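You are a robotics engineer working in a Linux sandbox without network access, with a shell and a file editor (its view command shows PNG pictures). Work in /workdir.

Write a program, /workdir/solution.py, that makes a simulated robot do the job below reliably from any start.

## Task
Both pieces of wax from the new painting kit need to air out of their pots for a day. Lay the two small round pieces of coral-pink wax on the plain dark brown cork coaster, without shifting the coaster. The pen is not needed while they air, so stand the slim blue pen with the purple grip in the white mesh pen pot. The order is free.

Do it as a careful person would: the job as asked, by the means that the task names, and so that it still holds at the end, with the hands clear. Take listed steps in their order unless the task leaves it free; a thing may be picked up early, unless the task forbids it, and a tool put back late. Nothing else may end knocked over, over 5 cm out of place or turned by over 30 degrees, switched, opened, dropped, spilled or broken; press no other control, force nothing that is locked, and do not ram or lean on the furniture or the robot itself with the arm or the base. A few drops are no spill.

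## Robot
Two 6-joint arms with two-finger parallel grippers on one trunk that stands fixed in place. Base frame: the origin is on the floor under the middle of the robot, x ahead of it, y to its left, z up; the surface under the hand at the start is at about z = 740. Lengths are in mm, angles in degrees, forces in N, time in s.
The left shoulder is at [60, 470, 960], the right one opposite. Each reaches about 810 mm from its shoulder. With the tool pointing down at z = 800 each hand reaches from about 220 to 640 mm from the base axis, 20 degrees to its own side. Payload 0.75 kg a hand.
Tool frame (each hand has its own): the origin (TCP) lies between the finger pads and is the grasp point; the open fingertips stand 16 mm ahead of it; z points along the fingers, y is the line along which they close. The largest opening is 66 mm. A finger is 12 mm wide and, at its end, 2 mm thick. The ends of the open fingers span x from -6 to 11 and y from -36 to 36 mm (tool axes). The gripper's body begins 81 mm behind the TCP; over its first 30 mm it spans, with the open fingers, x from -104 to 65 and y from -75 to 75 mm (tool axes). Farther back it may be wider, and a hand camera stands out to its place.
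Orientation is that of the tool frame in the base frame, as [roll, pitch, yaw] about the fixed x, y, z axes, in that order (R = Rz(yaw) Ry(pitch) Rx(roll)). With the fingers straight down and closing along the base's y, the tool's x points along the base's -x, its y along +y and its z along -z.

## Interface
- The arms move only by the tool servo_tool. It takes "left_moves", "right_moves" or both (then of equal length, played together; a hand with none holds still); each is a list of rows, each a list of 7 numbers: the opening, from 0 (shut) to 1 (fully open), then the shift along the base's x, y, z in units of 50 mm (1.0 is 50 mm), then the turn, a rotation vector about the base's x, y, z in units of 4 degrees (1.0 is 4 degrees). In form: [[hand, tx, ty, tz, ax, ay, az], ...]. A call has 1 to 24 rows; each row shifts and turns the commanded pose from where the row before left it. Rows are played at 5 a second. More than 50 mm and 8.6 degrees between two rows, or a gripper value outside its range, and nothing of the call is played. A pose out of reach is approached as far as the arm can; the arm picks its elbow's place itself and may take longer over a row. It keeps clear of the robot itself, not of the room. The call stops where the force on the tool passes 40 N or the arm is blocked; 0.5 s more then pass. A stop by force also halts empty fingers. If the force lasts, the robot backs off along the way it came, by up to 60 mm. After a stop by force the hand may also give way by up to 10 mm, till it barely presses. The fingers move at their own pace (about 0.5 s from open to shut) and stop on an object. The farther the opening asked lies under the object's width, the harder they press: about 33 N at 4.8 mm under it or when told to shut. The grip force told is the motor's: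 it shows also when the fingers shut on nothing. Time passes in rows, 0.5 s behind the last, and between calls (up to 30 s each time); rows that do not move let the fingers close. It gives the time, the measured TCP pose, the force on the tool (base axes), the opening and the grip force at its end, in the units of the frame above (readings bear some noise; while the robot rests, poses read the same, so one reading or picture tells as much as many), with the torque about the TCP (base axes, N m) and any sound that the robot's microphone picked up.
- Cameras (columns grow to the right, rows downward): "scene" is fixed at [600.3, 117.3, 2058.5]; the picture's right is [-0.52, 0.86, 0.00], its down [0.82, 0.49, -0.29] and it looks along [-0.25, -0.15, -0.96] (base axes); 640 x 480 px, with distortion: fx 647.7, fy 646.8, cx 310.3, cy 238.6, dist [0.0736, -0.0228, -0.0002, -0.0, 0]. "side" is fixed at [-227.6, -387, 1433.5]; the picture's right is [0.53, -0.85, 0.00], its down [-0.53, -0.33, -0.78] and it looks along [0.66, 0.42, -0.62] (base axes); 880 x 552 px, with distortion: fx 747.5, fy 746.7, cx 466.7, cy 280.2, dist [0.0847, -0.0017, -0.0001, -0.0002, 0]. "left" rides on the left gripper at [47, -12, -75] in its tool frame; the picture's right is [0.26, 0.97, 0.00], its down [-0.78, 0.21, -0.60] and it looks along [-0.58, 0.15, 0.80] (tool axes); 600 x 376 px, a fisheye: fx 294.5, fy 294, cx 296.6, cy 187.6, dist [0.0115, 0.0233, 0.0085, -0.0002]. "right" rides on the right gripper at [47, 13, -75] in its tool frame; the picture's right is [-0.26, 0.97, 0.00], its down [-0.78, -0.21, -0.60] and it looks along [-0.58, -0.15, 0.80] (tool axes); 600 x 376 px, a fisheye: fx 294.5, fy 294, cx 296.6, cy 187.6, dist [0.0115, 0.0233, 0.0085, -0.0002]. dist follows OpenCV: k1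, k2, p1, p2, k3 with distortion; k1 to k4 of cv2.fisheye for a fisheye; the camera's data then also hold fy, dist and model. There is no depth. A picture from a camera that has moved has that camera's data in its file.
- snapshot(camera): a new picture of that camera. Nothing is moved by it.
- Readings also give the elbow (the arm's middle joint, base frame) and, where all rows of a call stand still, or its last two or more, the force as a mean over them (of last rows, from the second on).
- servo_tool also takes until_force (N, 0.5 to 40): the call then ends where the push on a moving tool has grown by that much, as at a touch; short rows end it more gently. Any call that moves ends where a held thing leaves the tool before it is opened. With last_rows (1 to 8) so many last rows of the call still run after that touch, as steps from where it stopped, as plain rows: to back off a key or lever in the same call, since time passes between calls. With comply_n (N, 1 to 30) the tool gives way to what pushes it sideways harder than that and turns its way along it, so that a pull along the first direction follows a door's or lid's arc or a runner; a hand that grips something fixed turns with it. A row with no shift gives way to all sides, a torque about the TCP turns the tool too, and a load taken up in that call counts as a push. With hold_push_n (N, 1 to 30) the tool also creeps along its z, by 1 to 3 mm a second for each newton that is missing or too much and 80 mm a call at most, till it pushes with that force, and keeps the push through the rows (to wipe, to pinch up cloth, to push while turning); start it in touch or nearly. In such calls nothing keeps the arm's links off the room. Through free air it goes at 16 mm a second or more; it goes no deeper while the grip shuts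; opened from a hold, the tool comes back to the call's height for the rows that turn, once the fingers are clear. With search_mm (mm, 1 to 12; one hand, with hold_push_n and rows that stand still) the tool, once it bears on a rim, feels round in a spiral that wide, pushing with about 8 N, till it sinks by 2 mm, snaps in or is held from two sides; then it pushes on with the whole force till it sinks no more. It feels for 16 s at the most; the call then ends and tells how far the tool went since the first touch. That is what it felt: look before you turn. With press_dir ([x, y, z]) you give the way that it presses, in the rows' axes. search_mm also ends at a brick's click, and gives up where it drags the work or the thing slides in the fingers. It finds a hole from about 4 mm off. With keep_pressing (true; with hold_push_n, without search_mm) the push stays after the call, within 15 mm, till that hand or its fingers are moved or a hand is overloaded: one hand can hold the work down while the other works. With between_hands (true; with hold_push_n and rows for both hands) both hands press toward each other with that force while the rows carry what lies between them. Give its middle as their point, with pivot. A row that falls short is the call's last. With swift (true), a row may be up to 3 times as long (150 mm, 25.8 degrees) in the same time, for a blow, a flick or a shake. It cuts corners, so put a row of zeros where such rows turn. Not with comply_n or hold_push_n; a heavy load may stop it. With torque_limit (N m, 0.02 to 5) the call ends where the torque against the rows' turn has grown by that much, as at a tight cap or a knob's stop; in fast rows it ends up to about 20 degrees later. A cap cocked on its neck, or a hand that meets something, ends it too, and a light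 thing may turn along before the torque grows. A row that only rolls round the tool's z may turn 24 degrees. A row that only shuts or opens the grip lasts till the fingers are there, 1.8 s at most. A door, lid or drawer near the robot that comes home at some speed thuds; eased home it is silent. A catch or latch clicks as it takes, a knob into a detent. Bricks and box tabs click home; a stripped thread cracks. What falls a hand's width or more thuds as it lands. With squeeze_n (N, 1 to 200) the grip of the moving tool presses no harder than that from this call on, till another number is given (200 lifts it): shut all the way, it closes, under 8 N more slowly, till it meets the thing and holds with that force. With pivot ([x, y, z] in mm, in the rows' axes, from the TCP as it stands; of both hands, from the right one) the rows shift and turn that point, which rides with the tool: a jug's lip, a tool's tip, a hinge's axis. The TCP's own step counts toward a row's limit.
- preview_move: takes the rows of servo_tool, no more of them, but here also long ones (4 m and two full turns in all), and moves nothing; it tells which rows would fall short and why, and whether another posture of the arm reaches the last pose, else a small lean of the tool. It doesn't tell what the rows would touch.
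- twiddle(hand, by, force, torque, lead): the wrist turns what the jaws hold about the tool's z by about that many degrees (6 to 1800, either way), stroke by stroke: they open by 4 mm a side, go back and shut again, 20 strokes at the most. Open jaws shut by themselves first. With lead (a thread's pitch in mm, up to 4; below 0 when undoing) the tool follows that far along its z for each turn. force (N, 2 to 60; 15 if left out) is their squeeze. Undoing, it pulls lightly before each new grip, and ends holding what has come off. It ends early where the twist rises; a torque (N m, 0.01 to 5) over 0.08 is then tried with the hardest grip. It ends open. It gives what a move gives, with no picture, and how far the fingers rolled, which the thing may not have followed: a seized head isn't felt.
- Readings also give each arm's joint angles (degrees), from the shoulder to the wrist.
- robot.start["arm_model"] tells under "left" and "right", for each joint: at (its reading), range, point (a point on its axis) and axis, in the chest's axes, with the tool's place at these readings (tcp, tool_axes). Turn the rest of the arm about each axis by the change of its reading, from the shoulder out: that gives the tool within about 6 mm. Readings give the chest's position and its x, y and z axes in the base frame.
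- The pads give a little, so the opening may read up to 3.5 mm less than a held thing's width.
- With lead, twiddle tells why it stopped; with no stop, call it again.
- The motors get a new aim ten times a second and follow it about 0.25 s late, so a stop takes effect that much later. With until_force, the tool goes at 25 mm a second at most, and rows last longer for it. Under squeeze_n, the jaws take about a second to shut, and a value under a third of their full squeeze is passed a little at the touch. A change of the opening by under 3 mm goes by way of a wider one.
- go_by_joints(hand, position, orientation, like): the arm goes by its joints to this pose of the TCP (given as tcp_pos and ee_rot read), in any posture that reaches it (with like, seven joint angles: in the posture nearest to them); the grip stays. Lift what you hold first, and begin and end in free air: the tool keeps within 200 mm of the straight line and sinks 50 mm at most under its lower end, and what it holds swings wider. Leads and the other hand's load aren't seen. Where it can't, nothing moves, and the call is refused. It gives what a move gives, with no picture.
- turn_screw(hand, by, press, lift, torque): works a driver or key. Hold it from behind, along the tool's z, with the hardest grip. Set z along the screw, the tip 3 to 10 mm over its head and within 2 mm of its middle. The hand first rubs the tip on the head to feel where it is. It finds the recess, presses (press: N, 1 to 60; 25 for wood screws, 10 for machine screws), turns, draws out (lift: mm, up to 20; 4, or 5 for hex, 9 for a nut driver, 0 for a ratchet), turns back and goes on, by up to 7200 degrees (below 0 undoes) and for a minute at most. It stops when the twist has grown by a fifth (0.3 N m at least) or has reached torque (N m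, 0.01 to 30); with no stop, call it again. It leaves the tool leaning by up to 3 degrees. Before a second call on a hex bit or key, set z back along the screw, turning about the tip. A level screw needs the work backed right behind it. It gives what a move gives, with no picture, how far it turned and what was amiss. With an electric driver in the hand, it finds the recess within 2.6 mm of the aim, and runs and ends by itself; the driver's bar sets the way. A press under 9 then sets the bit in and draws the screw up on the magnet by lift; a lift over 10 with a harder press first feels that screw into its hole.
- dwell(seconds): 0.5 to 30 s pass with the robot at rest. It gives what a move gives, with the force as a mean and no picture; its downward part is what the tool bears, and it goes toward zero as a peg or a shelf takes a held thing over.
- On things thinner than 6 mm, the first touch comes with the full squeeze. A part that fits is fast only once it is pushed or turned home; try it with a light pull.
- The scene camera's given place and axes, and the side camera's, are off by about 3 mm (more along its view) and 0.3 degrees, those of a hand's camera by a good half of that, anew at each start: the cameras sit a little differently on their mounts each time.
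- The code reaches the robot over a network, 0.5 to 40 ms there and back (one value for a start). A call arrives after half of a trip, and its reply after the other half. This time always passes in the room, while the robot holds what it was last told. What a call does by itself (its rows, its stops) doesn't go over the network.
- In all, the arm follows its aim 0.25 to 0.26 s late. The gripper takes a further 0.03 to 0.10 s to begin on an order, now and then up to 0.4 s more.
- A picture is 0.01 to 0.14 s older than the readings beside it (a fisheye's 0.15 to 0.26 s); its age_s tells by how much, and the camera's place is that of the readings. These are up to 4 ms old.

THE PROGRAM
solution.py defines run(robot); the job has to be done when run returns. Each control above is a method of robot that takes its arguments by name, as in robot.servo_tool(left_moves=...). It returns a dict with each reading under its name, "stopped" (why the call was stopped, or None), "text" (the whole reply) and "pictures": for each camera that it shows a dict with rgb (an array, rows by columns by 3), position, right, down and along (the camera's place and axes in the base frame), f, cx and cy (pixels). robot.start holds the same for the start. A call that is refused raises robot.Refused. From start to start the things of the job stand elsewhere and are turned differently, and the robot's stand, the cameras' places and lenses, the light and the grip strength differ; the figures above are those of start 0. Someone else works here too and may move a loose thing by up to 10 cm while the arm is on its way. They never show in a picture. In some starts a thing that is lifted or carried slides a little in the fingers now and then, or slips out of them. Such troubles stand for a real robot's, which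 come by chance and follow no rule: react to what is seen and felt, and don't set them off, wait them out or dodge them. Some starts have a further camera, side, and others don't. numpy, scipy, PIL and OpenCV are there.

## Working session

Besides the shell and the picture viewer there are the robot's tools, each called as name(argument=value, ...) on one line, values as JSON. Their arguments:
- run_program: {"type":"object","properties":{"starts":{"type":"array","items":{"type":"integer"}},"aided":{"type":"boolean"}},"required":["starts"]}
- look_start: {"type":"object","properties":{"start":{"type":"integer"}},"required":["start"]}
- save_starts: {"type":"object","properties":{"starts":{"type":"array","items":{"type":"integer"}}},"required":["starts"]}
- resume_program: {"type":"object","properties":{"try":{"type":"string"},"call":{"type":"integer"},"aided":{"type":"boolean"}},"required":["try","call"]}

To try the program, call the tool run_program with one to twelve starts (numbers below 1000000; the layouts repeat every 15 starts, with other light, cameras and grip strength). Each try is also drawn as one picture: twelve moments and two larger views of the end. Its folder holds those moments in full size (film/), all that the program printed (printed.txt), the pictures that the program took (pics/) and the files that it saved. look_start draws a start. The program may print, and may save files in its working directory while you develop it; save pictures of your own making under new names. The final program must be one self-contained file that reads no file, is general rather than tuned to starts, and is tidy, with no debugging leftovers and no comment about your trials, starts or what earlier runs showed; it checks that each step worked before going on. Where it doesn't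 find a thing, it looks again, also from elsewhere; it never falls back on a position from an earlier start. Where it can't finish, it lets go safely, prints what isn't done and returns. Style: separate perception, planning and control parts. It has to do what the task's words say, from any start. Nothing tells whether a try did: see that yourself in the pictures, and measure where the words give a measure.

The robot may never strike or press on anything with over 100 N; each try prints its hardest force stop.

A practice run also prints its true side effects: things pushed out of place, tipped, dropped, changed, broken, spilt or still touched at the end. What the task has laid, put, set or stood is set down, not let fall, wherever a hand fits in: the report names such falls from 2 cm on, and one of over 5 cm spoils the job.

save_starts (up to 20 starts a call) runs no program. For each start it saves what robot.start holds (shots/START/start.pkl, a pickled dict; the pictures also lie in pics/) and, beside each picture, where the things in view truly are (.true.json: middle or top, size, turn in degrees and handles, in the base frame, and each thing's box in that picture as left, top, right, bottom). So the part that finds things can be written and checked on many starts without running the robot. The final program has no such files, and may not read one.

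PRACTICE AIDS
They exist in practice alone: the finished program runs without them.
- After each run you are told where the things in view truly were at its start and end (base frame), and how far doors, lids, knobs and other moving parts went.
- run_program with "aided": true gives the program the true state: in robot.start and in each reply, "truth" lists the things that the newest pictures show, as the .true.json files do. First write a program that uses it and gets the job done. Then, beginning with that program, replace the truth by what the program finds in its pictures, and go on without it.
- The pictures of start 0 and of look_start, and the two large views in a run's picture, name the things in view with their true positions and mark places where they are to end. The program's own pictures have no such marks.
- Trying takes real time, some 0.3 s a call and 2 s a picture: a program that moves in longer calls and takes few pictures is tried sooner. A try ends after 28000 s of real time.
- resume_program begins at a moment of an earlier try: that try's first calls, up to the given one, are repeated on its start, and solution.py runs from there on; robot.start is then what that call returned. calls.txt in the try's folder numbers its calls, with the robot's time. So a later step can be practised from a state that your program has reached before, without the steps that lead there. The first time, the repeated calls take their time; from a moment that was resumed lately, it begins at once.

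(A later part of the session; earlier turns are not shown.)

```bash
cd /workdir; cat > grid.py <<'E'
import sys,cv2,numpy as np,os
out=sys.argv[1];cols=int(sys.argv[2]);sc=float(sys.argv[3]);ims=[]
for f in sys.argv[4:]:
    im=cv2.imread(f); im=cv2.resize(im,None,fx=sc,fy=sc,interpolation=cv2.INTER_AREA if sc<1 else cv2.INTER_CUBIC)
    cv2.putText(im,os.path.basename(f)[:-4],(5,16),0,0.5,(0,255,0),1); ims.append(im)
h=max(i.shape[0] for i in ims);w=max(i.shape[1] for i in ims)
rows=(len(ims)+cols-1)//cols
M=np.zeros((rows*h,cols*w,3),np.uint8)
for k,im in enumerate(ims): M[k//cols*h:k//cols*h+im.shape[0],k%cols*w:k%cols*w+im.shape[1]]=im
cv2.imwrite(out,M)
E
python3 - <<'E'
import pickle
L=pickle.load(open('runs/002_start0/log.pkl','rb'))
print(len(L)); print(L[3]['snap']['truth'][:2]); print({k:v for k,v in L[3]['snap']['pictures']['right'].items() if k!='rgb'}); print(L[3]['snap']['taken'])
E
ls runs/002_start0/pics/*png | tr '\n' ' '; cd runs/002_start0/pics; python3 ../../../grid.py ../../../v/a.png 3 0.8 006_scene.png 009_right.png 011_right.png 014_right.png 016_right.png 0[4-6]*_right.png
```

```text
28
[{'name': 'piece of pink wax', 'centre': [420.0, 184.0, 743.0], 'size': [26.0, 26.0, 7.0], 'yaw': 92.0, 'tilt': 0, 'foot_top_z': [740.0, 747.0]}, {'name': 'round cork coaster', 'centre': [435.0, 30.0, 742.0], 'size': [82.0, 82.0, 5.0], 'yaw': 42.0, 'tilt': 0, 'foot_top_z': [740.0, 745.0]}]
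{'position': array([ 251.5, -109.2,  981.1]), 'right': array([0.2561, 0.9666, 0.0115]), 'down': array([ 0.768 , -0.2107,  0.6048]), 'along': array([ 0.5871, -0.1461, -0.7963]), 'f': 294.5, 'cx': 296.6, 'cy': 187.6, 'fy': 294.0, 'dist': array([ 0.0115,  0.0233,  0.0085, -0.0002]), 'model': 'fisheye', 'age_s': 0.244}

runs/002_start0/pics/000_left.png runs/002_start0/pics/000_right.png runs/002_start0/pics/000_scene.png runs/002_start0/pics/000_side.png runs/002_start0/pics/006_scene.png runs/002_start0/pics/007_side.png runs/002_start0/pics/009_right.png runs/002_start0/pics/011_right.png runs/002_start0/pics/014_right.png runs/002_start0/pics/016_right.png runs/002_start0/pics/018_right.png runs/002_start0/pics/020_right.png runs/002_start0/pics/023_right.png runs/002_start0/pics/025_right.png runs/002_start0/pics/027_right.png runs/002_start0/pics/029_right.png runs/002_start0/pics/032_right.png runs/002_start0/pics/034_right.png runs/002_start0/pics/037_right.png runs/002_start0/pics/039_right.png runs/002_start0/pics/041_right.png runs/002_start0/pics/044_right.png runs/002_start0/pics/046_right.png runs/002_start0/pics/048_right.png runs/002_start0/pics/053_right.png runs/002_start0/pics/056_right.png runs/002_start0/pics/059_right.png runs/002_start0/pics/063_right.png runs/002_start0/pics/066_right.png runs/002_start0/pics/069_right.png runs/002_start0/pics/072_right.png runs/002_start0/pics/076_right.png 
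```

View /workdir/v/a.png

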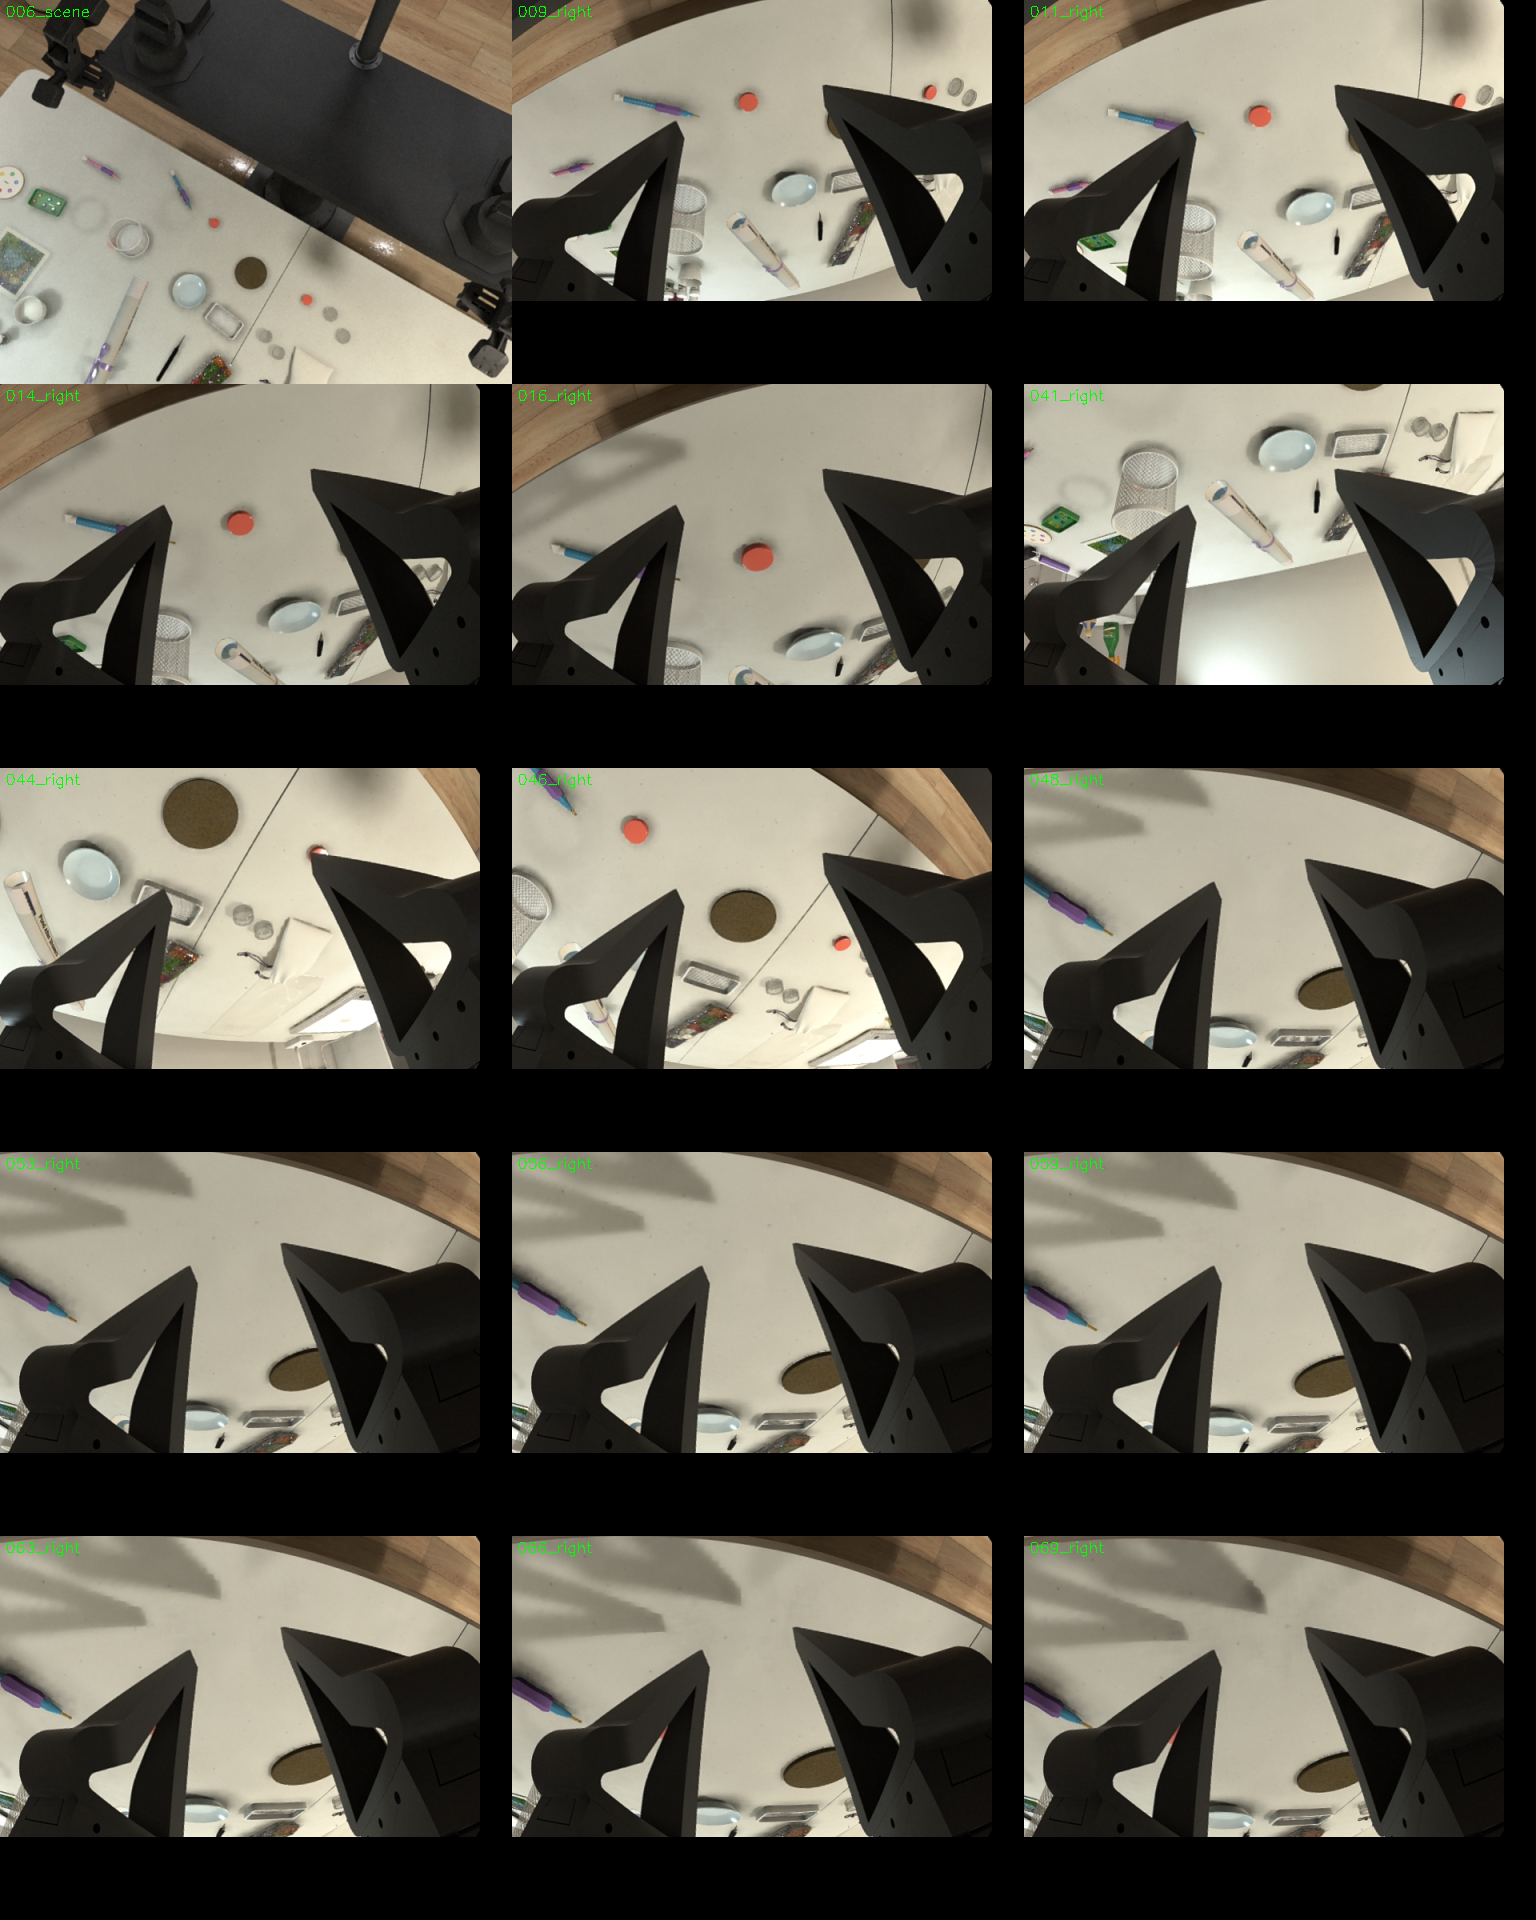

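```bash
cd /workdir; cat > reg.py <<'E'
import numpy as np, cv2, pickle
from scipy.spatial.transform import Rotation as Rot
from scipy.optimize import least_squares
np.set_printoptions(precision=1,suppress=True,linewidth=200)
class Cam:
    def __init__(s,p):
        s.rgb=p['rgb']; s.pos=np.array(p['position'],float)
        s.R=Rot.from_matrix(np.column_stack([p['right'],p['down'],p['along']])).as_matrix()
        s.K=np.array([[p['f'],0,p['cx']],[0,p['fy'],p['cy']],[0,0,1.]]); s.d=np.array(p['dist'],float); s.fish=p['model']=='fisheye'
    def moved(s,x):
        import copy
        c=copy.copy(s); c.pos=s.pos+x[:3]; c.R=Rot.from_rotvec(x[3:],degrees=True).as_matrix()@s.R; return c
    def proj(s,P):
        q=(np.asarray(P,float)-s.pos)@s.R
        x,y,z=q[...,0],q[...,1],q[...,2]
        if s.fish:
            r=np.hypot(x,y)+1e-9; t=np.arctan2(r,z); k=t*np.polyval([*s.d[::-1],1],t*t)/r
            u,v=x*k,y*k
        else:
            x,y=x/z,y/z; r2=x*x+y*y; k=1+s.d[0]*r2+s.d[1]*r2*r2+s.d[4]*r2**3
            u=x*k+2*s.d[2]*x*y+s.d[3]*(r2+2*x*x); v=y*k+s.d[2]*(r2+2*y*y)+2*s.d[3]*x*y
        return np.stack([u*s.K[0,0]+s.K[0,2],v*s.K[1,1]+s.K[1,2]],-1)
    def rays(s,uv):
        uv=np.asarray(uv,float).reshape(-1,1,2)
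        n=(cv2.fisheye.undistortPoints(uv,s.K,s.d) if s.fish else cv2.undistortPoints(uv,s.K,s.d)).reshape(-1,2)
        d=np.c_[n,np.ones(len(n))]@s.R.T
        return d/np.linalg.norm(d,axis=1,keepdims=True)
    def onplane(s,uv,z):
        d=s.rays(uv); return s.pos+d*((z-s.pos[2])/d[:,2:])
X0,Y0,RES=150,-560,2.0
def grid(z=743):
    xs=np.arange(X0,800,RES); ys=np.arange(Y0,560,RES)
    return np.stack([*np.meshgrid(xs,ys,indexing='ij'),np.full((len(xs),len(ys)),z)],-1)
G=grid()
def fingermask(rgb):
    g=cv2.GaussianBlur(rgb,(0,0),1.2).max(2).astype(float)
    m=(g<0.42*np.percentile(g,70)).astype(np.uint8)
    m=cv2.morphologyEx(m,cv2.MORPH_OPEN,np.ones((3,3)))
    n,l=cv2.connectedComponents(m)
    ids=set(l[-3,:])|set(l[250:,2])|set(l[200:,-3]); ids.discard(0)
    return cv2.dilate(np.isin(l,list(ids)).astype(np.uint8),np.ones((9,9)))>0
def ortho(c,hide=None):
    uv=c.proj(G).astype(np.float32)
    im=cv2.remap(c.rgb,uv[...,0],uv[...,1],cv2.INTER_LINEAR)
    ok=np.ones(c.rgb.shape[:2],np.uint8) if hide is None else (~hide).astype(np.uint8)
    ok=cv2.remap(ok,uv[...,0],uv[...,1],cv2.INTER_NEAREST)
    if c.fish: ok&=(np.linalg.norm(G-c.pos,axis=-1)<3.0*(c.pos[2]-743))
    return im,ok.astype(np.float32)
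def feat(im,ok):
    f=np.log(im.astype(np.float32)+12)
    L=f.mean(2); ch=np.dstack([L*0.6,f[...,0]-f[...,1],f[...,2]-f[...,1]])
    w=ok[...,None]
    b=lambda s: cv2.GaussianBlur(ch*w,(0,0),s)/(cv2.GaussianBlur(ok,(0,0),s)[...,None]+1e-3)
    return (b(1.0)-b(6))*w
def register(scene,hand,x0=None,dbg=None):
    si,sok=ortho(scene); sf=feat(si,sok)
    hide=fingermask(hand.rgb)
    x=np.zeros(6) if x0 is None else x0.copy()
    for S in (22,10,5):
        c=hand.moved(x); hi,hok=ortho(c,hide); hf=feat(hi,hok)
        H=10
        m=cv2.erode((sok*hok).astype(np.uint8),np.ones((H+3,H+3)))
        m[:H+1]=0;m[-H-1:]=0;m[:,:H+1]=0;m[:,-H-1:]=0
        m[G[...,0]<215]=0
        e=sum(cv2.cornerMinEigenVal(np.ascontiguousarray(sf[...,k]),9) for k in range(3))
        e=e*m; pk=(e==cv2.dilate(e,np.ones((9,9))))&(e>2e-5)
        pts=np.argwhere(pk)
        hp=np.pad(hf,((S,S),(S,S),(0,0)))
        P=[];Q=[]
        for i,j in pts:
            T=sf[i-H:i+H+1,j-H:j+H+1]; W=hp[i-H:i+H+1+2*S,j-H:j+H+1+2*S]
            r=cv2.matchTemplate(W,T,cv2.TM_CCORR_NORMED); a,b=np.unravel_index(r.argmax(),r.shape)
            if r[a,b]<0.7 or min(a,b)==0 or max(a,b)==2*S: continue
            da=0.5*(r[a-1,b]-r[a+1,b])/(r[a-1,b]-2*r[a,b]+r[a+1,b]); db=0.5*(r[a,b-1]-r[a,b+1])/(r[a,b-1]-2*r[a,b]+r[a,b+1])
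            P.append(G[i,j]); Q.append(G[i,j]+[(a+da-S)*RES,(b+db-S)*RES,0])
        if len(P)<3: return x,0,0
        P=np.array(P); uv=c.proj(np.array(Q))
        def res(x): return np.r_[(hand.moved(x).proj(P)-uv).ravel(),x[:3]/12,x[3:]/6]
        for fs in (8,3,1.0):
            x=least_squares(res,x,loss='cauchy',f_scale=fs).x
    err=np.linalg.norm(hand.moved(x).proj(P)-uv,axis=1)
    if dbg:
        hi,hok=ortho(hand.moved(x),hide); o=np.vstack([si,(hi*hok[...,None]).astype(np.uint8)]).copy()
        for p,e in zip(P,err): cv2.circle(o,(int((p[1]-Y0)/RES),int((p[0]-X0)/RES)+si.shape[0]),3,(0,255,0) if e<2 else (255,0,0),1)
        cv2.imwrite(dbg,o[:,:,::-1])
    return x,int((err<2).sum()),len(err)
if __name__=='__main__':
    import sys
    L=pickle.load(open(sys.argv[1],'rb'))
    scene=Cam(L[0]['snap']['pictures']['scene'])
    for k,e in enumerate(L):
        h=e['hand']
        if h not in e['snap']['pictures']: continue
        c=Cam(e['snap']['pictures'][h]); x,n,N=register(scene,c,dbg='v/a.png' if k==3 else None)
        m=e['move']; tcp=np.array(m[h+'_tcp_pos']); Rt=Rot.from_euler('xyz',m[h+'_ee_rot'],degrees=True)
        dR=Rot.from_rotvec(x[3:],degrees=True)
        dt=c.pos+x[:3]+dR.apply(tcp-c.pos)-tcp
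        print(k,h[0],tcp,np.array(m[h+'_joint angles']).round().astype(int),'cam',x[:3],'rot',x[3:],'toolrot',Rt.inv().apply(x[3:]),'tcp',dt,n,N)
E
time python3 reg.py runs/002_start0/log.pkl
```

```text
2 r [ 299.7 -123.   952.2] [56 14  0 92  0 74 56] cam [-1.3 -4.   3.3] rot [5.  0.3 1.8] toolrot [-5.   0.3 -1.8] tcp [-1.4  4.2  2.3] 29 59
3 r [ 301.6 -120.6  906. ] [56 18  0 96  0 65 56] cam [-1.6 -1.6  3.6] rot [4.9 0.1 1.4] toolrot [-5.   0.1 -1.4] tcp [-1.6  6.2  2.9] 22 50
4 r [ 301.4 -121.1  856.5] [ 56  22   0 100   0  57  56] cam [-1.1  2.2  5. ] rot [4.3 0.1 0.9] toolrot [-4.3  0.1 -0.8] tcp [-1.2  8.6  4.3] 20 39
5 r [ 300.7 -120.5  806.7] [ 56  27   0 102   0  49  56] cam [5.9 6.  5.7] rot [1.2 2.6 0.6] toolrot [-1.2  2.6 -0.6] tcp [2.6 8.2 3.2] 4 12
6 r [ 294.  -128.5  837. ] [ 56  24   0 102   0  56  56] cam [-3.3 -0.1  6.1] rot [4.4 0.2 1.3] toolrot [-4.4  0.2 -1.3] tcp [-3.3  6.8  5. ] 18 35
7 r [ 296.6 -125.2  887. ] [56 20  0 97  0 65 56] cam [-1.1  1.1  4. ] rot [4.6 0.3 1. ] toolrot [-4.6  0.3 -1.1] tcp [-1.4  8.1  2.9] 19 42
8 r [ 298.9 -104.7  903.1] [57 20  0 93  0 66 57] cam [-1.2 -2.8  4.2] rot [5.2 0.4 1.5] toolrot [-5.2  0.4 -1.5] tcp [-1.5  5.3  3.1] 26 49
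9 r [ 297.  -122.8  891.6] [56 19  0 97  0 65 56] cam [-0.9  3.2  3.5] rot [4.6 0.2 1.1] toolrot [-4.6  0.2 -1.1] tcp [-1.  10.1  2.5] 19 45
10 r [ 316.1 -124.6  901.5] [54 19  0 95  0 66 54] cam [-2.5 -2.   2.5] rot [ 4.8 -0.2  1.4] toolrot [-4.8 -0.2 -1.3] tcp [-2.   5.6  1.9] 26 49
11 r [ 300.3 -123.4  893.2] [55 19  0 96  0 65 56] cam [-1.2  1.   2.7] rot [4.8 0.  1.2] toolrot [-4.8  0.  -1.2] tcp [-1.   8.3  1.9] 19 46
12 r [ 298.1 -121.9  893.2] [56 19  0 97  0 65 10] cam [0.5 1.3 2.3] rot [4.  0.3 1.3] toolrot [-3.1 -2.6 -1.4] tcp [-0.6  7.6  4. ] 37 68
13 r [ 296.9 -123.5  894.6] [ 55  19   0  96   1  66 -35] cam [2.5 2.5 5.3] rot [3.5 0.9 1. ] toolrot [-0.9 -3.5 -1.2] tcp [0.4 7.3 8.2] 24 44
14 r [ 298.2 -124.   895. ] [ 56  19   0  96  -1  66 101] cam [-4.1  0.9  5.4] rot [ 4.6 -0.1  1.5] toolrot [-3.4  3.2 -1.5] tcp [-2.9  7.7  2.1] 36 63
15 r [ 399.2 -120.3  951.3] [ 39  47   0  42  20 113  43] cam [ 3.7 -6.6  2.3] rot [5.7 0.2 0.3] toolrot [-4.8  0.2 -3.1] tcp [3.5 2.3 1.5] 21 55
16 r [ 401.1 -120.7  938.4] [ 55  18   0  94 -30  55  70] cam [-3.6 -1.6  2.9] rot [3.1 0.9 2.5] toolrot [-4.   0.8 -0.7] tcp [-3.9  4.3  1.1] 31 55
17 r [399.5  22.8 898. ] [56 64  0 14 -2 99 17] cam [ 4.9 -4.7 17.4] rot [ 9.1 -2.   2.5] toolrot [-5.9 -7.3 -1.9] tcp [ 6.2  8.4 23.5] 23 44
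18 r [326.1 -28.6 899.8] [60 34  0 71 -3 72 22] cam [-4.4 -6.  -7.2] rot [2.9 1.3 1.7] toolrot [-3.2 -0.9 -1.5] tcp [-6.7 -0.8 -7.1] 35 66
19 r [297.4 -89.9 797.1] [60 32  0 96 -5 51 39] cam [-9.  -2.  -7.9] rot [ 3.6 -2.3  2. ] toolrot [-2.5 -3.6 -1.7] tcp [-6.6  4.5 -5. ] 8 16
20 r [300.5 -84.6 791. ] [60 32  0 97 -5 47 39] cam [ -4.2 -23.7 -31.7] rot [ 6.3 -6.5  7.1] toolrot [-3.7 -8.7 -6.6] tcp [  1.4  -9.1 -23.1] 3 5
21 r [300.3 -84.5 786.4] [60 33  0 97 -5 47 39] cam [ -5.1  -3.3 -26. ] rot [-2.9 -8.   7.6] toolrot [ 5.2 -6.3 -7.9] tcp [  2.7   1.2 -18.2] 2 3
22 r [300.3 -84.7 781.8] [60 34  0 97 -5 46 39] cam [ -8.7  -7.1 -29.4] rot [ 1.8 -7.6  2.2] toolrot [ 1.2 -7.7 -2.2] tcp [ -0.3  -2.6 -21. ] 0 0
23 r [299.5 -84.6 778.5] [60 34  0 97 -5 46 39] cam [ -9.3  -6.4 -41.8] rot [ 5.  -9.4  3.9] toolrot [ -1.1 -10.7  -3.6] tcp [  0.5   3.4 -30.5] 0 0
24 r [299.4 -84.8 774.5] [60 34  0 97 -5 45 39] cam [ -1.5 -13.5  -8.7] rot [-0.  -4.4  7.2] toolrot [ 1.2 -4.2 -7.3] tcp [ 2.1 -6.2 -4.2] 4 9
25 r [299.1 -85.3 769. ] [60 35  0 97 -5 44 40] cam [ -7.6  -6.2 -22.4] rot [ 1.4 -7.3  2.7] toolrot [ 1.4 -7.3 -2.6] tcp [  0.5  -1.7 -14.4] 2 3
26 r [299.4 -84.3 766. ] [60 36  0 98 -5 44 40] cam [ -3.8 -12.6 -12.4] rot [ 2.1 -3.6  3.4] toolrot [-0.8 -4.2 -3.3] tcp [-0.2 -6.5 -8.3] 0 0
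27 r [299.1 -84.3 761.4] [60 36  0 98 -5 43 40] cam [  7.3 -43.4 -31.6] rot [23.1  1.1  6. ] toolrot [-22.   -8.4  -4. ] tcp [  3.3 -10.5 -22.1] 0 0
real	0m9.590s
user	0m9.338s
sys	0m0.429s
```

View /workdir/v/a.png

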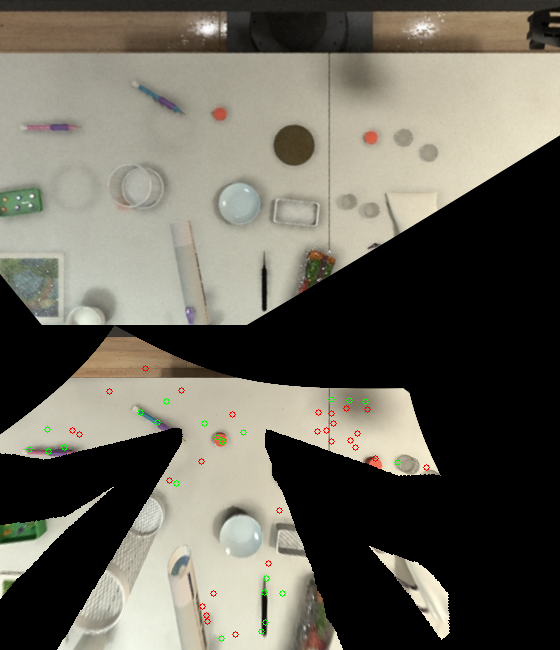

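```bash
cd /workdir; cat > lib1.py <<'E'
import numpy as np, pickle
from scipy.spatial.transform import Rotation as Rot
np.set_printoptions(precision=1,suppress=True,linewidth=200)
LOG=[];MOV=[]
IDX=[0,1,3,4,5,6]
class Kin:
    def __init__(s,start,h):
        m=start['arm_model'][h]; o=np.array(start['chest position'])
        s.at=np.array(m['at'])[IDX]; s.rng=np.array(m['range'])[IDX]; s.pt=np.array(m['point'])[IDX]+o
        a=np.array(m['axis'])[IDX]; s.ax=a/np.linalg.norm(a,axis=1,keepdims=True)
        s.p0=np.array(m['tcp'])+o; s.R0=Rot.from_matrix(np.array(m['tool_axes']).T).as_matrix()
    def fk(s,q,jac=False):
        Rs=Rot.from_rotvec(s.ax*(q-s.at)[:,None],degrees=True).as_matrix()
        R=np.eye(3);t=np.zeros(3);A=[];P=[]
        for r,a,p in zip(Rs,s.ax,s.pt):
            A.append(R@a);P.append(R@p+t)
            t=t+R@(p-r@p);R=R@r
        p=R@s.p0+t
        if not jac: return p,R@s.R0
        A=np.array(A);return p,R@s.R0,np.vstack([np.radians(np.cross(A,p-np.array(P)).T),A.T])
    def ik(s,p,R,q):
        q=np.array(q,float)
        for _ in range(60):
            a,B,J=s.fk(q,True); e=np.r_[p-a,Rot.from_matrix(R@B.T).as_rotvec(degrees=True)]
            if np.abs(e).max()<0.01: return q
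            d=np.linalg.solve(J.T@J+1e-3*np.eye(6),J.T@e); q+=d*min(1,15/np.abs(d).max())
        return None
def pose(r,h): return np.array(r[h+'_tcp_pos']),Rot.from_euler('xyz',r[h+'_ee_rot'],degrees=True)
def down(yaw=0,pitch=0): return Rot.from_euler('z',yaw,degrees=True)*Rot.from_euler('y',pitch,degrees=True)*Rot.from_euler('xyz',[180,0,180],degrees=True)
class A:
    def __init__(s,robot,h):
        s.robot=robot;s.h=h;s.r=robot.start;s.p,s.R=pose(s.r,h);s.g=1.0;s.k=Kin(robot.start,h);s.q=s.k.at.copy()
    def go(s,p,R=None,g=None,step=40,still=2,tag='',**kw):
        R=R or s.R; p=np.array(p,float)
        q=s.k.ik(p,R.as_matrix(),s.q)
        if q is None or q[2]<12: print('unreach',p); return None
        s.q=q
        if g is not None: s.g=g
        d=p-s.p; w=(R*s.R.inv()).as_rotvec(degrees=True)
        n=max(1,int(np.ceil(max(np.linalg.norm(d)/step,np.linalg.norm(w)/8))))
        rows=[[s.g,*(d/n/50),*(w/n/4)] for _ in range(n)]+[[s.g,0,0,0,0,0,0]]*still
        for i in range(0,len(rows),24):
            s.r=s.robot.servo_tool(**{s.h+'_moves':[[float(x) for x in r] for r in rows[i:i+24]]},**kw)
        s.p,s.R=p,R
        s.show(tag)
        return s.r
    def show(s,tag=''):
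        p,Q=pose(s.r,s.h); qr=np.array(s.r[s.h+'_joint angles'])[IDX]; qi=s.k.ik(p,Q.as_matrix(),qr)
        MOV.append(dict(tag=tag,h=s.h,qc=s.q.copy(),q=qi,qr=qr,p=p,pc=s.p,F=s.r[s.h+'_force'],t=s.r['clock']))
        with np.printoptions(precision=2):
            print(tag,s.h[0],s.r['clock'],'cmd',s.p.round(),'err',(p-s.p).round(1),'q',qr.round(),'qe',s.q-qi,'F',s.r[s.h+'_force'],s.r['stopped'] or '')
    def snap(s,cam=None,tag=''):
        r=s.robot.snapshot(camera=cam or s.h)
        LOG.append(dict(tag=tag,hand=s.h,qc=s.q.copy(),move={k:v for k,v in s.r.items() if k!='pictures'},snap=r))
        return r
def save(robot): pickle.dump(LOG,open('log.pkl','wb')); pickle.dump((MOV,{k:v for k,v in robot.start.items() if k!='pictures'}),open('mov.pkl','wb'))
E
cat lib1.py > solution.py; cat >> solution.py <<'E'
def run(robot):
    L=A(robot,'left');R=A(robot,'right')
    L.go([300,470,1000],down(0),tag='park')
    R.go([300,-470,1000],down(0),tag='park')
    T=R.snap('scene')['truth']
    co=np.array([t['centre'] for t in T if 'coaster' in t['name']][0],float)
    rng=np.random.default_rng(1)
    for a,sg in ((R,-1),(L,1)):
        sh=np.array([60,sg*470.,0])
        for k in range(14):
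            p=np.array([rng.uniform(260,400),co[1]-90+sg*rng.uniform(20,170) if sg<0 else co[1]-90+rng.uniform(0,220),rng.uniform(900,980)])
            yaw=np.degrees(np.arctan2(co[1]-60-p[1],co[0]+200-p[0]))+rng.uniform(-25,25)
            if a.go(p,down(yaw,rng.uniform(-5,15)),g=0.3,tag='big'): a.snap()
        q=a.q.copy()
        for j in range(6):
            for dq in (3,-6,6,-3):
                q[j]+=dq; p,M=a.k.fk(q); a.go(p,Rot.from_matrix(M),tag='j%d'%j,still=1)
            a.snap()
        a.go([300,sg*400,1000],down(0),tag='park')
        p=[260,sg*(250 if sg>0 else 90)+(0 if sg>0 else 0),0]
        if sg>0: p=[250,150,0]
        a.go([p[0],p[1],900],down(-sg*40),g=0.6);a.go([p[0],p[1],775],step=20,tag='dn')
        for z in range(772,728,-3): a.go([p[0],p[1],z],still=0,tag='dn')
        a.snap(tag='touch')
        for z in range(733,775,3): a.go([p[0],p[1],z],still=0,tag='up')
        a.go([p[0],p[1],950]); a.go([300,sg*470,1000],down(0),tag='park')
    save(robot)
E
```

```text
(no output)
```

run_program(starts=[0,9,10], aided=true)

```text
start 0: the program ran to its end; ended at 167 s after 185 calls; force stops 2, the hardest at 51 N; side effects: none; picture: runs/003_start0/film.png
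truly, at the start (base frame, mm): piece of pink wax middle [420.0, 184.0, 743.0], turned 92.0 degrees; round cork coaster middle [435.0, 30.0, 742.0], turned 42.0 degrees; piece of pink wax middle [373.0, -118.0, 743.0], turned 35.0 degrees; blue drill pen middle [345.0, -235.0, 746.0], turned -121.0 degrees; pen pot top [521.0, -271.0, 744.0], turned -126.0 degrees; pen pot middle [521.0, -271.0, 789.0], turned -126.0 degrees; clear wax pot middle [548.0, 140.0, 747.0], turned -90.0 degrees; white drill tray middle [570.0, 35.0, 745.0], turned -96.0 degrees; lid of the clear wax pot middle [420.0, 250.0, 744.0], turned -90.0 degrees; multi-placer of the blue drill pen middle [314.0, -286.0, 744.0], turned -121.0 degrees; clear wax pot middle [565.0, 185.0, 747.0], turned -90.0 degrees; small glazed dish middle [552.0, -78.0, 748.0], turned -90.0 degrees; lid of the clear wax pot middle [450.0, 300.0, 744.0], turned -90.0 degrees; pink drill pen middle [400.0, -450.0, 746.0], turned -90.0 degrees; long drawstring middle [638.0, 209.0, 747.0]; cream drawstring pouch middle [598.0, 278.0, 753.0]
truly, at the end (base frame, mm): piece of pink wax middle [420.0, 184.0, 743.0], turned 92.0 degrees; round cork coaster middle [435.0, 30.0, 742.0], turned 42.0 degrees; piece of pink wax middle [373.0, -118.0, 743.0], turned 35.0 degrees; blue drill pen middle [345.0, -235.0, 746.0], turned -121.0 degrees; pen pot top [521.0, -271.0, 744.0], turned -126.0 degrees; pink drill pen middle [400.0, -450.0, 746.0], turned -90.0 degrees; multi-placer of the pink drill pen middle [400.0, -510.0, 744.0], turned -90.0 degrees; multi-placer of the blue drill pen middle [314.0, -286.0, 744.0], turned -121.0 degrees; lid of the clear wax pot middle [450.0, 300.0, 744.0], turned -90.0 degrees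; lid of the clear wax pot middle [420.0, 250.0, 744.0], turned -90.0 degrees; green drill tray middle [550.0, -520.0, 745.0], turned -82.0 degrees; pen pot middle [521.0, -271.0, 789.0], turned -126.0 degrees; sponge middle [575.0, 600.0, 756.0]; gummed plywood gem blank middle [560.0, -645.0, 742.0], turned -90.0 degrees; cream drawstring pouch middle [598.0, 278.0, 753.0]
truly, parts that move: upper arm of the tweezers turns from 0 (shut) to 3 (open) degrees: -0 at the start, -0 to -0 on the way, -0 at the end
l passed its limit at 44 N (the readings are from after the stop); the commanded pose is now the measured one
up l 153.2 cmd [250. 150. 733.] err [-0.2  1.4 22.7] q [ 59.  28. 116.   1.  36.  19.] qe [ 0.3   3.89 -0.84 -0.69 -2.69  0.06] F [-0.8, 0.5, -4.3] 
up l 153.9 cmd [250. 150. 736.] err [-0.6  2.3 20. ] q [ 59.  28. 116.   1.  36.  19.] qe [ 0.31  3.48 -0.84 -0.64 -2.5   0.02] F [2.7, -4.9, -6.4] 
up l 154.6 cmd [250. 150. 739.] err [-1.6  3.6 16.9] q [ 59.  28. 116.   1.  37.  19.] qe [ 0.32  2.96 -0.77 -0.76 -2.57  0.12] F [4.0, -6.1, -8.9] 
up l 155.4 cmd [250. 150. 742.] err [-1.9  4.3 16.8] q [ 59.  27. 116.   1.  37.  19.] qe [ 0.32  2.93 -0.73 -0.7  -2.8   0.08] F [2.7, -3.1, -9.0] 
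up l 156.1 cmd [250. 150. 745.] err [-2.1  4.3 17.1] q [ 59.  27. 116.   1.  38.  19.] qe [ 0.29  2.98 -0.72 -0.69 -2.85  0.04] F [2.9, -4.2, -9.8] 
up l 156.9 cmd [250. 150. 748.] err [-2.2  4.3 17.6] q [ 59.  26. 116.   1.  38.  19.] qe [ 0.3   3.01 -0.62 -0.74 -3.08  0.08] F [2.4, -3.2, -9.8] 
up l 157.6 cmd [250. 150. 751.] err [-2.5  4.7 17.1] q [ 59.  26. 116.   1.  39.  19.] qe [ 0.31  2.94 -0.63 -0.78 -3.09  0.12] F [0.4, -0.5, -9.8] 
up l 158.3 cmd [250. 150. 754.] err [-2.6  4.7 16.8] q [ 59.  26. 116.   1.  39.  19.] qe [ 0.29  2.89 -0.61 -0.78 -3.06  0.1 ] F [1.2, -1.5, -9.5] 
up l 159.1 cmd [250. 150. 757.] err [-2.4  4.6 15.8] q [ 59.  25. 116.   1.  40.  19.] qe [ 0.31  2.7  -0.54 -0.77 -2.94  0.11] F [0.5, -1.2, -9.1] 
up l 159.8 cmd [250. 150. 760.] err [-2.7  4.8 16.4] q [ 59.  25. 116.   1.  40.  19.] qe [ 0.31  2.78 -0.51 -0.81 -3.15  0.13] F [-0.6, 0.2, -9.6] 
up l 160.6 cmd [250. 150. 763.] err [-2.8  4.6 16.3] q [ 59.  24. 116.   1.  41.  19.] qe [ 0.26  2.78 -0.53 -0.76 -3.03  0.03] F [1.3, -1.0, -9.7] 
up l 161.3 cmd [250. 150. 766.] err [-2.8  4.8 15.4] q [ 59.  24. 116.   1.  41.  19.] qe [ 0.29  2.61 -0.47 -0.8  -3.02  0.1 ] F [-1.4, -0.2, -9.2] 
up l 162.1 cmd [250. 150. 769.] err [-2.9  4.9 15.8] q [ 59.  23. 116.   1.  42.  19.] qe [ 0.29  2.67 -0.47 -0.79 -3.09  0.08] F [0.1, -0.1, -9.2] 
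up l 162.8 cmd [250. 150. 772.] err [-3.   5.  15.5] q [ 59.  23. 116.   1.  42.  19.] qe [ 0.28  2.64 -0.47 -0.79 -3.04  0.07] F [-0.7, 0.1, -9.4] 
 l 164.7 cmd [250. 150. 950.] err [ 0.1 -0.6 13.6] q [ 59.   6. 101.   1.  74.  19.] qe [ 0.27  0.11  2.59 -0.58 -3.67 -0.17] F [-1.4, 0.8, -10.1] 
park l 167.5 cmd [ 300.  470. 1000.] err [-0.2 -1.5 22.3] q [ -0. -22. 119.   1.  83.   0.] qe [ 0.31  0.58  3.85 -0.81 -4.72 -0.39] F [-2.8, -1.0, -7.8]

start 9: the program ran to its end; ended at 167 s after 185 calls; force stops 2, the hardest at 48 N; side effects: none; picture: runs/003_start9/film.png
truly, at the start (base frame, mm): piece of pink wax middle [414.0, 154.0, 743.0], turned 128.0 degrees; round cork coaster middle [368.0, 39.0, 742.0], turned -150.0 degrees; piece of pink wax middle [372.0, -130.0, 743.0], turned 70.0 degrees; blue drill pen middle [358.0, -239.0, 746.0], turned 74.0 degrees; pen pot top [558.0, -252.0, 744.0], turned 151.0 degrees; multi-placer of the blue drill pen middle [374.0, -181.0, 744.0], turned 74.0 degrees; pink drill pen middle [350.0, -400.0, 746.0], turned -90.0 degrees; pen pot middle [558.0, -252.0, 789.0], turned 151.0 degrees; multi-placer of the pink drill pen middle [350.0, -460.0, 744.0], turned -90.0 degrees; small glazed dish middle [502.0, -28.0, 748.0], turned -90.0 degrees; red flat-backed gem middle [487.0, -443.0, 744.0], turned -90.0 degrees; green flat-backed gem middle [506.0, -446.0, 744.0], turned -90.0 degrees; white drill tray middle [520.0, 85.0, 745.0], turned -96.0 degrees; clear wax pot middle [498.0, 190.0, 747.0], turned -90.0 degrees; blue flat-backed gem middle [491.0, -470.0, 744.0], turned -90.0 degrees; green drill tray middle [500.0, -470.0, 745.0], turned -82.0 degrees
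truly, at the end (base frame, mm): piece of pink wax middle [414.0, 154.0, 743.0], turned 128.0 degrees; round cork coaster middle [368.0, 39.0, 742.0], turned -150.0 degrees; piece of pink wax middle [372.0, -130.0, 743.0], turned 70.0 degrees; blue drill pen middle [358.0, -239.0, 746.0], turned 74.0 degrees; pen pot top [558.0, -252.0, 744.0], turned 151.0 degrees; multi-placer of the pink drill pen middle [350.0, -460.0, 744.0], turned -90.0 degrees; pink drill pen middle [350.0, -400.0, 746.0], turned -90.0 degrees; lid of the clear wax pot middle [400.0, 350.0, 744.0], turned -90.0 degrees; lid of the clear wax pot middle [370.0, 300.0, 744.0], turned -90.0 degrees; red flat-backed gem middle [487.0, -443.0, 744.0], turned -90.0 degrees; blue flat-backed gem middle [491.0, -470.0, 744.0], turned -90.0 degrees; yellow flat-backed gem middle [494.0, -497.0, 744.0], turned -90.0 degrees; green drill tray middle [500.0, -470.0, 745.0], turned -82.0 degrees; green flat-backed gem middle [506.0, -446.0, 744.0], turned -90.0 degrees; purple flat-backed gem middle [510.0, -473.0, 744.0], turned -90.0 degrees; orange flat-backed gem middle [513.0, -500.0, 744.0], turned -90.0 degrees
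truly, parts that move: upper arm of the tweezers turns from 0 (shut) to 3 (open) degrees: -0 at the start, -0 to -0 on the way, -0 at the end
2  2.4 25.1] q [ 59.  28. 116.   1.  36.  18.] qe [ 0.25  4.45 -1.25 -1.13 -2.97  0.67] F [-3.4, 4.9, 12.7] 
up l 152.7 cmd [250. 150. 733.] err [-2.2  2.4 22. ] q [ 59.  28. 116.   1.  36.  18.] qe [ 0.25  3.95 -1.19 -1.13 -2.53  0.67] F [-5.1, 6.2, 7.2] 
up l 153.5 cmd [250. 150. 736.] err [-2.2  2.5 19.1] q [ 59.  28. 116.   1.  36.  18.] qe [ 0.28  3.45 -1.08 -1.18 -2.23  0.74] F [-0.8, 0.8, 2.6] 
up l 154.2 cmd [250. 150. 739.] err [-2.3  2.5 16. ] q [ 59.  28. 116.   1.  36.  18.] qe [ 0.27  2.96 -1.05 -1.18 -1.78  0.73] F [1.7, -3.7, -3.5] 
up l 155.0 cmd [250. 150. 742.] err [-2.9  3.6 12.9] q [ 59.  28. 116.   1.  36.  18.] qe [ 0.28  2.48 -1.05 -1.19 -1.62  0.74] F [3.7, -4.8, -7.7] 
up l 155.8 cmd [250. 150. 745.] err [-3.9  4.4 11.1] q [ 59.  28. 116.   1.  37.  18.] qe [ 0.21  2.2  -1.04 -1.18 -1.66  0.66] F [2.7, -4.1, -9.5] 
up l 156.5 cmd [250. 150. 748.] err [-3.9  4.5 11.4] q [ 59.  27. 116.   1.  37.  18.] qe [ 0.22  2.26 -1.04 -1.17 -1.71  0.65] F [3.3, -4.6, -9.1] 
up l 157.2 cmd [250. 150. 751.] err [-3.9  4.7 10.7] q [ 59.  27. 116.   1.  38.  18.] qe [ 0.25  2.12 -0.98 -1.21 -1.73  0.71] F [2.4, -3.3, -10.2] 
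up l 158.0 cmd [250. 150. 754.] err [-4.1  4.5 10.2] q [ 59.  26. 116.   1.  38.  18.] qe [ 0.21  2.03 -0.95 -1.2  -1.68  0.66] F [1.3, -3.7, -9.4] 
up l 158.7 cmd [250. 150. 757.] err [-4.1  4.4 10.1] q [ 59.  26. 116.   1.  38.  18.] qe [ 0.22  1.96 -0.83 -1.24 -1.82  0.69] F [0.8, -3.2, -10.6] 
up l 159.4 cmd [250. 150. 760.] err [-4.4  4.7 10.4] q [ 59.  25. 116.   1.  39.  18.] qe [ 0.21  2.05 -0.91 -1.23 -1.83  0.66] F [0.8, -2.0, -9.6] 
up l 160.2 cmd [250. 150. 763.] err [-4.5  5.   9.9] q [ 59.  25. 116.   1.  40.  18.] qe [ 0.23  1.97 -0.88 -1.26 -1.87  0.81] F [-0.5, -0.3, -9.7] 
up l 160.9 cmd [250. 150. 766.] err [-4.6  5.  10.5] q [ 59.  24. 116.   1.  40.  18.] qe [ 0.22  2.06 -0.87 -1.25 -1.97  0.78] F [0.5, -0.4, -8.9] 
up l 161.6 cmd [250. 150. 769.] err [-4.7  5.2 10.1] q [ 59.  24. 116.   1.  40.  18.] qe [ 0.22  2.02 -0.91 -1.24 -1.9   0.77] F [-0.3, -0.8, -8.6] 
up l 162.4 cmd [250. 150. 772.] err [-4.7  5.4 10.1] q [ 59.  24. 116.   1.  41.  18.] qe [ 0.24  2.04 -0.93 -1.23 -1.89  0.77] F [-0.5, -0.9, -9.2] 
 l 164.3 cmd [250. 150. 950.] err [-2.2  1.1 10.1] q [ 59.   6. 102.   1.  73.  19.] qe [ 0.21  0.37  1.55 -0.81 -2.92  0.15] F [-0.6, 2.6, -7.8] 
park l 167.0 cmd [ 300.  470. 1000.] err [-3.1 -1.6 18.2] q [ -0. -22. 120.   1.  82.  -0.] qe [ 0.46  1.04  2.68 -1.01 -4.02  0.19] F [-3.2, -0.8, -9.3]

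start 10: the program ran to its end; ended at 163 s after 185 calls; force stops 2, the hardest at 48 N; side effects: none; picture: runs/003_start10/film.png
truly, at the start (base frame, mm): piece of pink wax middle [431.0, 140.0, 743.0], turned 88.0 degrees; round cork coaster middle [467.0, 38.0, 742.0], turned -101.0 degrees; piece of pink wax middle [351.0, -42.0, 743.0], turned -47.0 degrees; blue drill pen middle [310.0, -176.0, 746.0], turned -12.0 degrees; pen pot top [644.0, -288.0, 744.0], turned -76.0 degrees; lid of the clear wax pot middle [420.0, 250.0, 744.0], turned -90.0 degrees; clear wax pot middle [548.0, 140.0, 747.0], turned -90.0 degrees; clear wax pot middle [565.0, 185.0, 747.0], turned -90.0 degrees; lid of the clear wax pot middle [450.0, 300.0, 744.0], turned -90.0 degrees; white drill tray middle [570.0, 35.0, 745.0], turned -96.0 degrees; multi-placer of the blue drill pen middle [369.0, -189.0, 744.0], turned -12.0 degrees; cream drawstring pouch middle [598.0, 278.0, 753.0]; long drawstring middle [638.0, 209.0, 747.0]; small glazed dish middle [552.0, -78.0, 748.0], turned -90.0 degrees; short drawstring middle [669.0, 239.0, 757.0]; pink drill pen middle [400.0, -450.0, 746.0], turned -90.0 degrees
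truly, at the end (base frame, mm): piece of pink wax middle [431.0, 140.0, 743.0], turned 88.0 degrees; round cork coaster middle [467.0, 38.0, 742.0], turned -101.0 degrees; piece of pink wax middle [351.0, -42.0, 743.0], turned -47.0 degrees; blue drill pen middle [310.0, -176.0, 746.0], turned -12.0 degrees; pen pot top [644.0, -288.0, 744.0], turned -76.0 degrees; pink drill pen middle [400.0, -450.0, 746.0], turned -90.0 degrees; multi-placer of the pink drill pen middle [400.0, -510.0, 744.0], turned -90.0 degrees; lid of the clear wax pot middle [450.0, 300.0, 744.0], turned -90.0 degrees; red flat-backed gem middle [537.0, -493.0, 744.0], turned -90.0 degrees; lid of the clear wax pot middle [420.0, 250.0, 744.0], turned -90.0 degrees; blue flat-backed gem middle [540.0, -520.0, 744.0], turned -90.0 degrees; yellow flat-backed gem middle [544.0, -547.0, 744.0], turned -90.0 degrees; green drill tray middle [550.0, -520.0, 745.0], turned -82.0 degrees; green flat-backed gem middle [556.0, -496.0, 744.0], turned -90.0 degrees; purple flat-backed gem middle [559.0, -523.0, 744.0], turned -90.0 degrees; orange flat-backed gem middle [563.0, -550.0, 744.0], turned -90.0 degrees
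truly, parts that move: upper arm of the tweezers turns from 0 (shut) to 3 (open) degrees: -0 at the start, -0 to -0 on the way, -0 at the end
8  0.5 26.5] q [ 59.  28. 116.   1.  35.  19.] qe [ 0.21  4.67 -1.27 -0.89 -2.48  0.24] F [-2.0, 3.6, 16.5] 
up l 148.7 cmd [250. 150. 733.] err [-0.8  0.6 23.5] q [ 59.  28. 116.   1.  35.  19.] qe [ 0.22  4.2  -1.23 -0.89 -2.04  0.25] F [-1.5, 2.7, 10.6] 
up l 149.4 cmd [250. 150. 736.] err [-0.8  0.6 20.5] q [ 59.  28. 116.   1.  35.  19.] qe [ 0.22  3.71 -1.18 -0.9  -1.61  0.25] F [-1.2, 0.1, 2.7] 
up l 150.1 cmd [250. 150. 739.] err [-1.1  1.1 17.5] q [ 59.  28. 116.   1.  36.  19.] qe [ 0.26  3.23 -1.12 -1.01 -1.37  0.48] F [0.2, -0.7, -2.9] 
up l 150.8 cmd [250. 150. 742.] err [-1.9  2.4 14.5] q [ 59.  28. 116.   1.  36.  19.] qe [ 0.22  2.75 -1.08 -0.91 -1.38  0.36] F [2.4, -4.0, -7.2] 
up l 151.5 cmd [250. 150. 745.] err [-2.7  3.6 11.8] q [ 59.  27. 116.   1.  36.  19.] qe [ 0.24  2.32 -1.05 -0.97 -1.39  0.41] F [2.5, -5.9, -9.7] 
up l 152.2 cmd [250. 150. 748.] err [-3.   4.1 11.9] q [ 59.  27. 116.   1.  37.  19.] qe [ 0.22  2.31 -0.98 -0.9  -1.67  0.34] F [0.9, -3.7, -9.6] 
up l 152.9 cmd [250. 150. 751.] err [-2.8  4.  12.2] q [ 59.  26. 116.   1.  37.  19.] qe [ 0.27  2.38 -1.02 -1.   -1.57  0.46] F [2.9, -5.2, -8.7] 
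up l 153.6 cmd [250. 150. 754.] err [-2.8  4.  11.9] q [ 59.  26. 116.   1.  38.  19.] qe [ 0.29  2.28 -0.92 -1.04 -1.68  0.51] F [1.8, -3.1, -10.3] 
up l 154.3 cmd [250. 150. 757.] err [-3.1  4.  11. ] q [ 59.  26. 116.   1.  38.  19.] qe [ 0.23  2.2  -1.01 -0.98 -1.4   0.4 ] F [2.1, -4.2, -9.6] 
up l 155.1 cmd [250. 150. 760.] err [-3.4  4.7 10.6] q [ 59.  25. 116.   1.  39.  19.] qe [ 0.25  2.09 -0.91 -0.97 -1.71  0.41] F [0.3, 0.1, -10.4] 
up l 155.8 cmd [250. 150. 763.] err [-3.3  4.5 11.3] q [ 59.  25. 116.   1.  39.  19.] qe [ 0.23  2.2  -0.91 -0.91 -1.73  0.34] F [0.5, -0.9, -10.7] 
up l 156.5 cmd [250. 150. 766.] err [-3.2  4.4 10.6] q [ 59.  24. 116.   1.  40.  19.] qe [ 0.29  2.09 -0.89 -1.05 -1.6   0.5 ] F [1.2, -1.2, -10.5] 
up l 157.2 cmd [250. 150. 769.] err [-3.7  5.  10.8] q [ 59.  24. 116.   1.  40.  19.] qe [ 0.24  2.15 -0.95 -0.95 -1.74  0.36] F [-0.2, 0.0, -10.2] 
up l 157.9 cmd [250. 150. 772.] err [-3.5  5.  11.2] q [ 59.  23. 116.   1.  41.  19.] qe [ 0.26  2.19 -0.89 -0.93 -1.83  0.37] F [0.5, -1.3, -10.5] 
 l 159.8 cmd [250. 150. 950.] err [-0.6  0.7  9.9] q [ 59.   6. 103.   1.  73.  19.] qe [ 0.34  0.32  1.57 -0.71 -2.61  0.15] F [-1.3, 0.0, -9.9] 
park l 162.5 cmd [ 300.  470. 1000.] err [-0.4 -4.8 19.6] q [  0. -22. 120.   1.  82.   1.] qe [-0.39  0.62  3.29 -0.91 -4.1  -0.87] F [2.1, -1.4, -6.9]
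```

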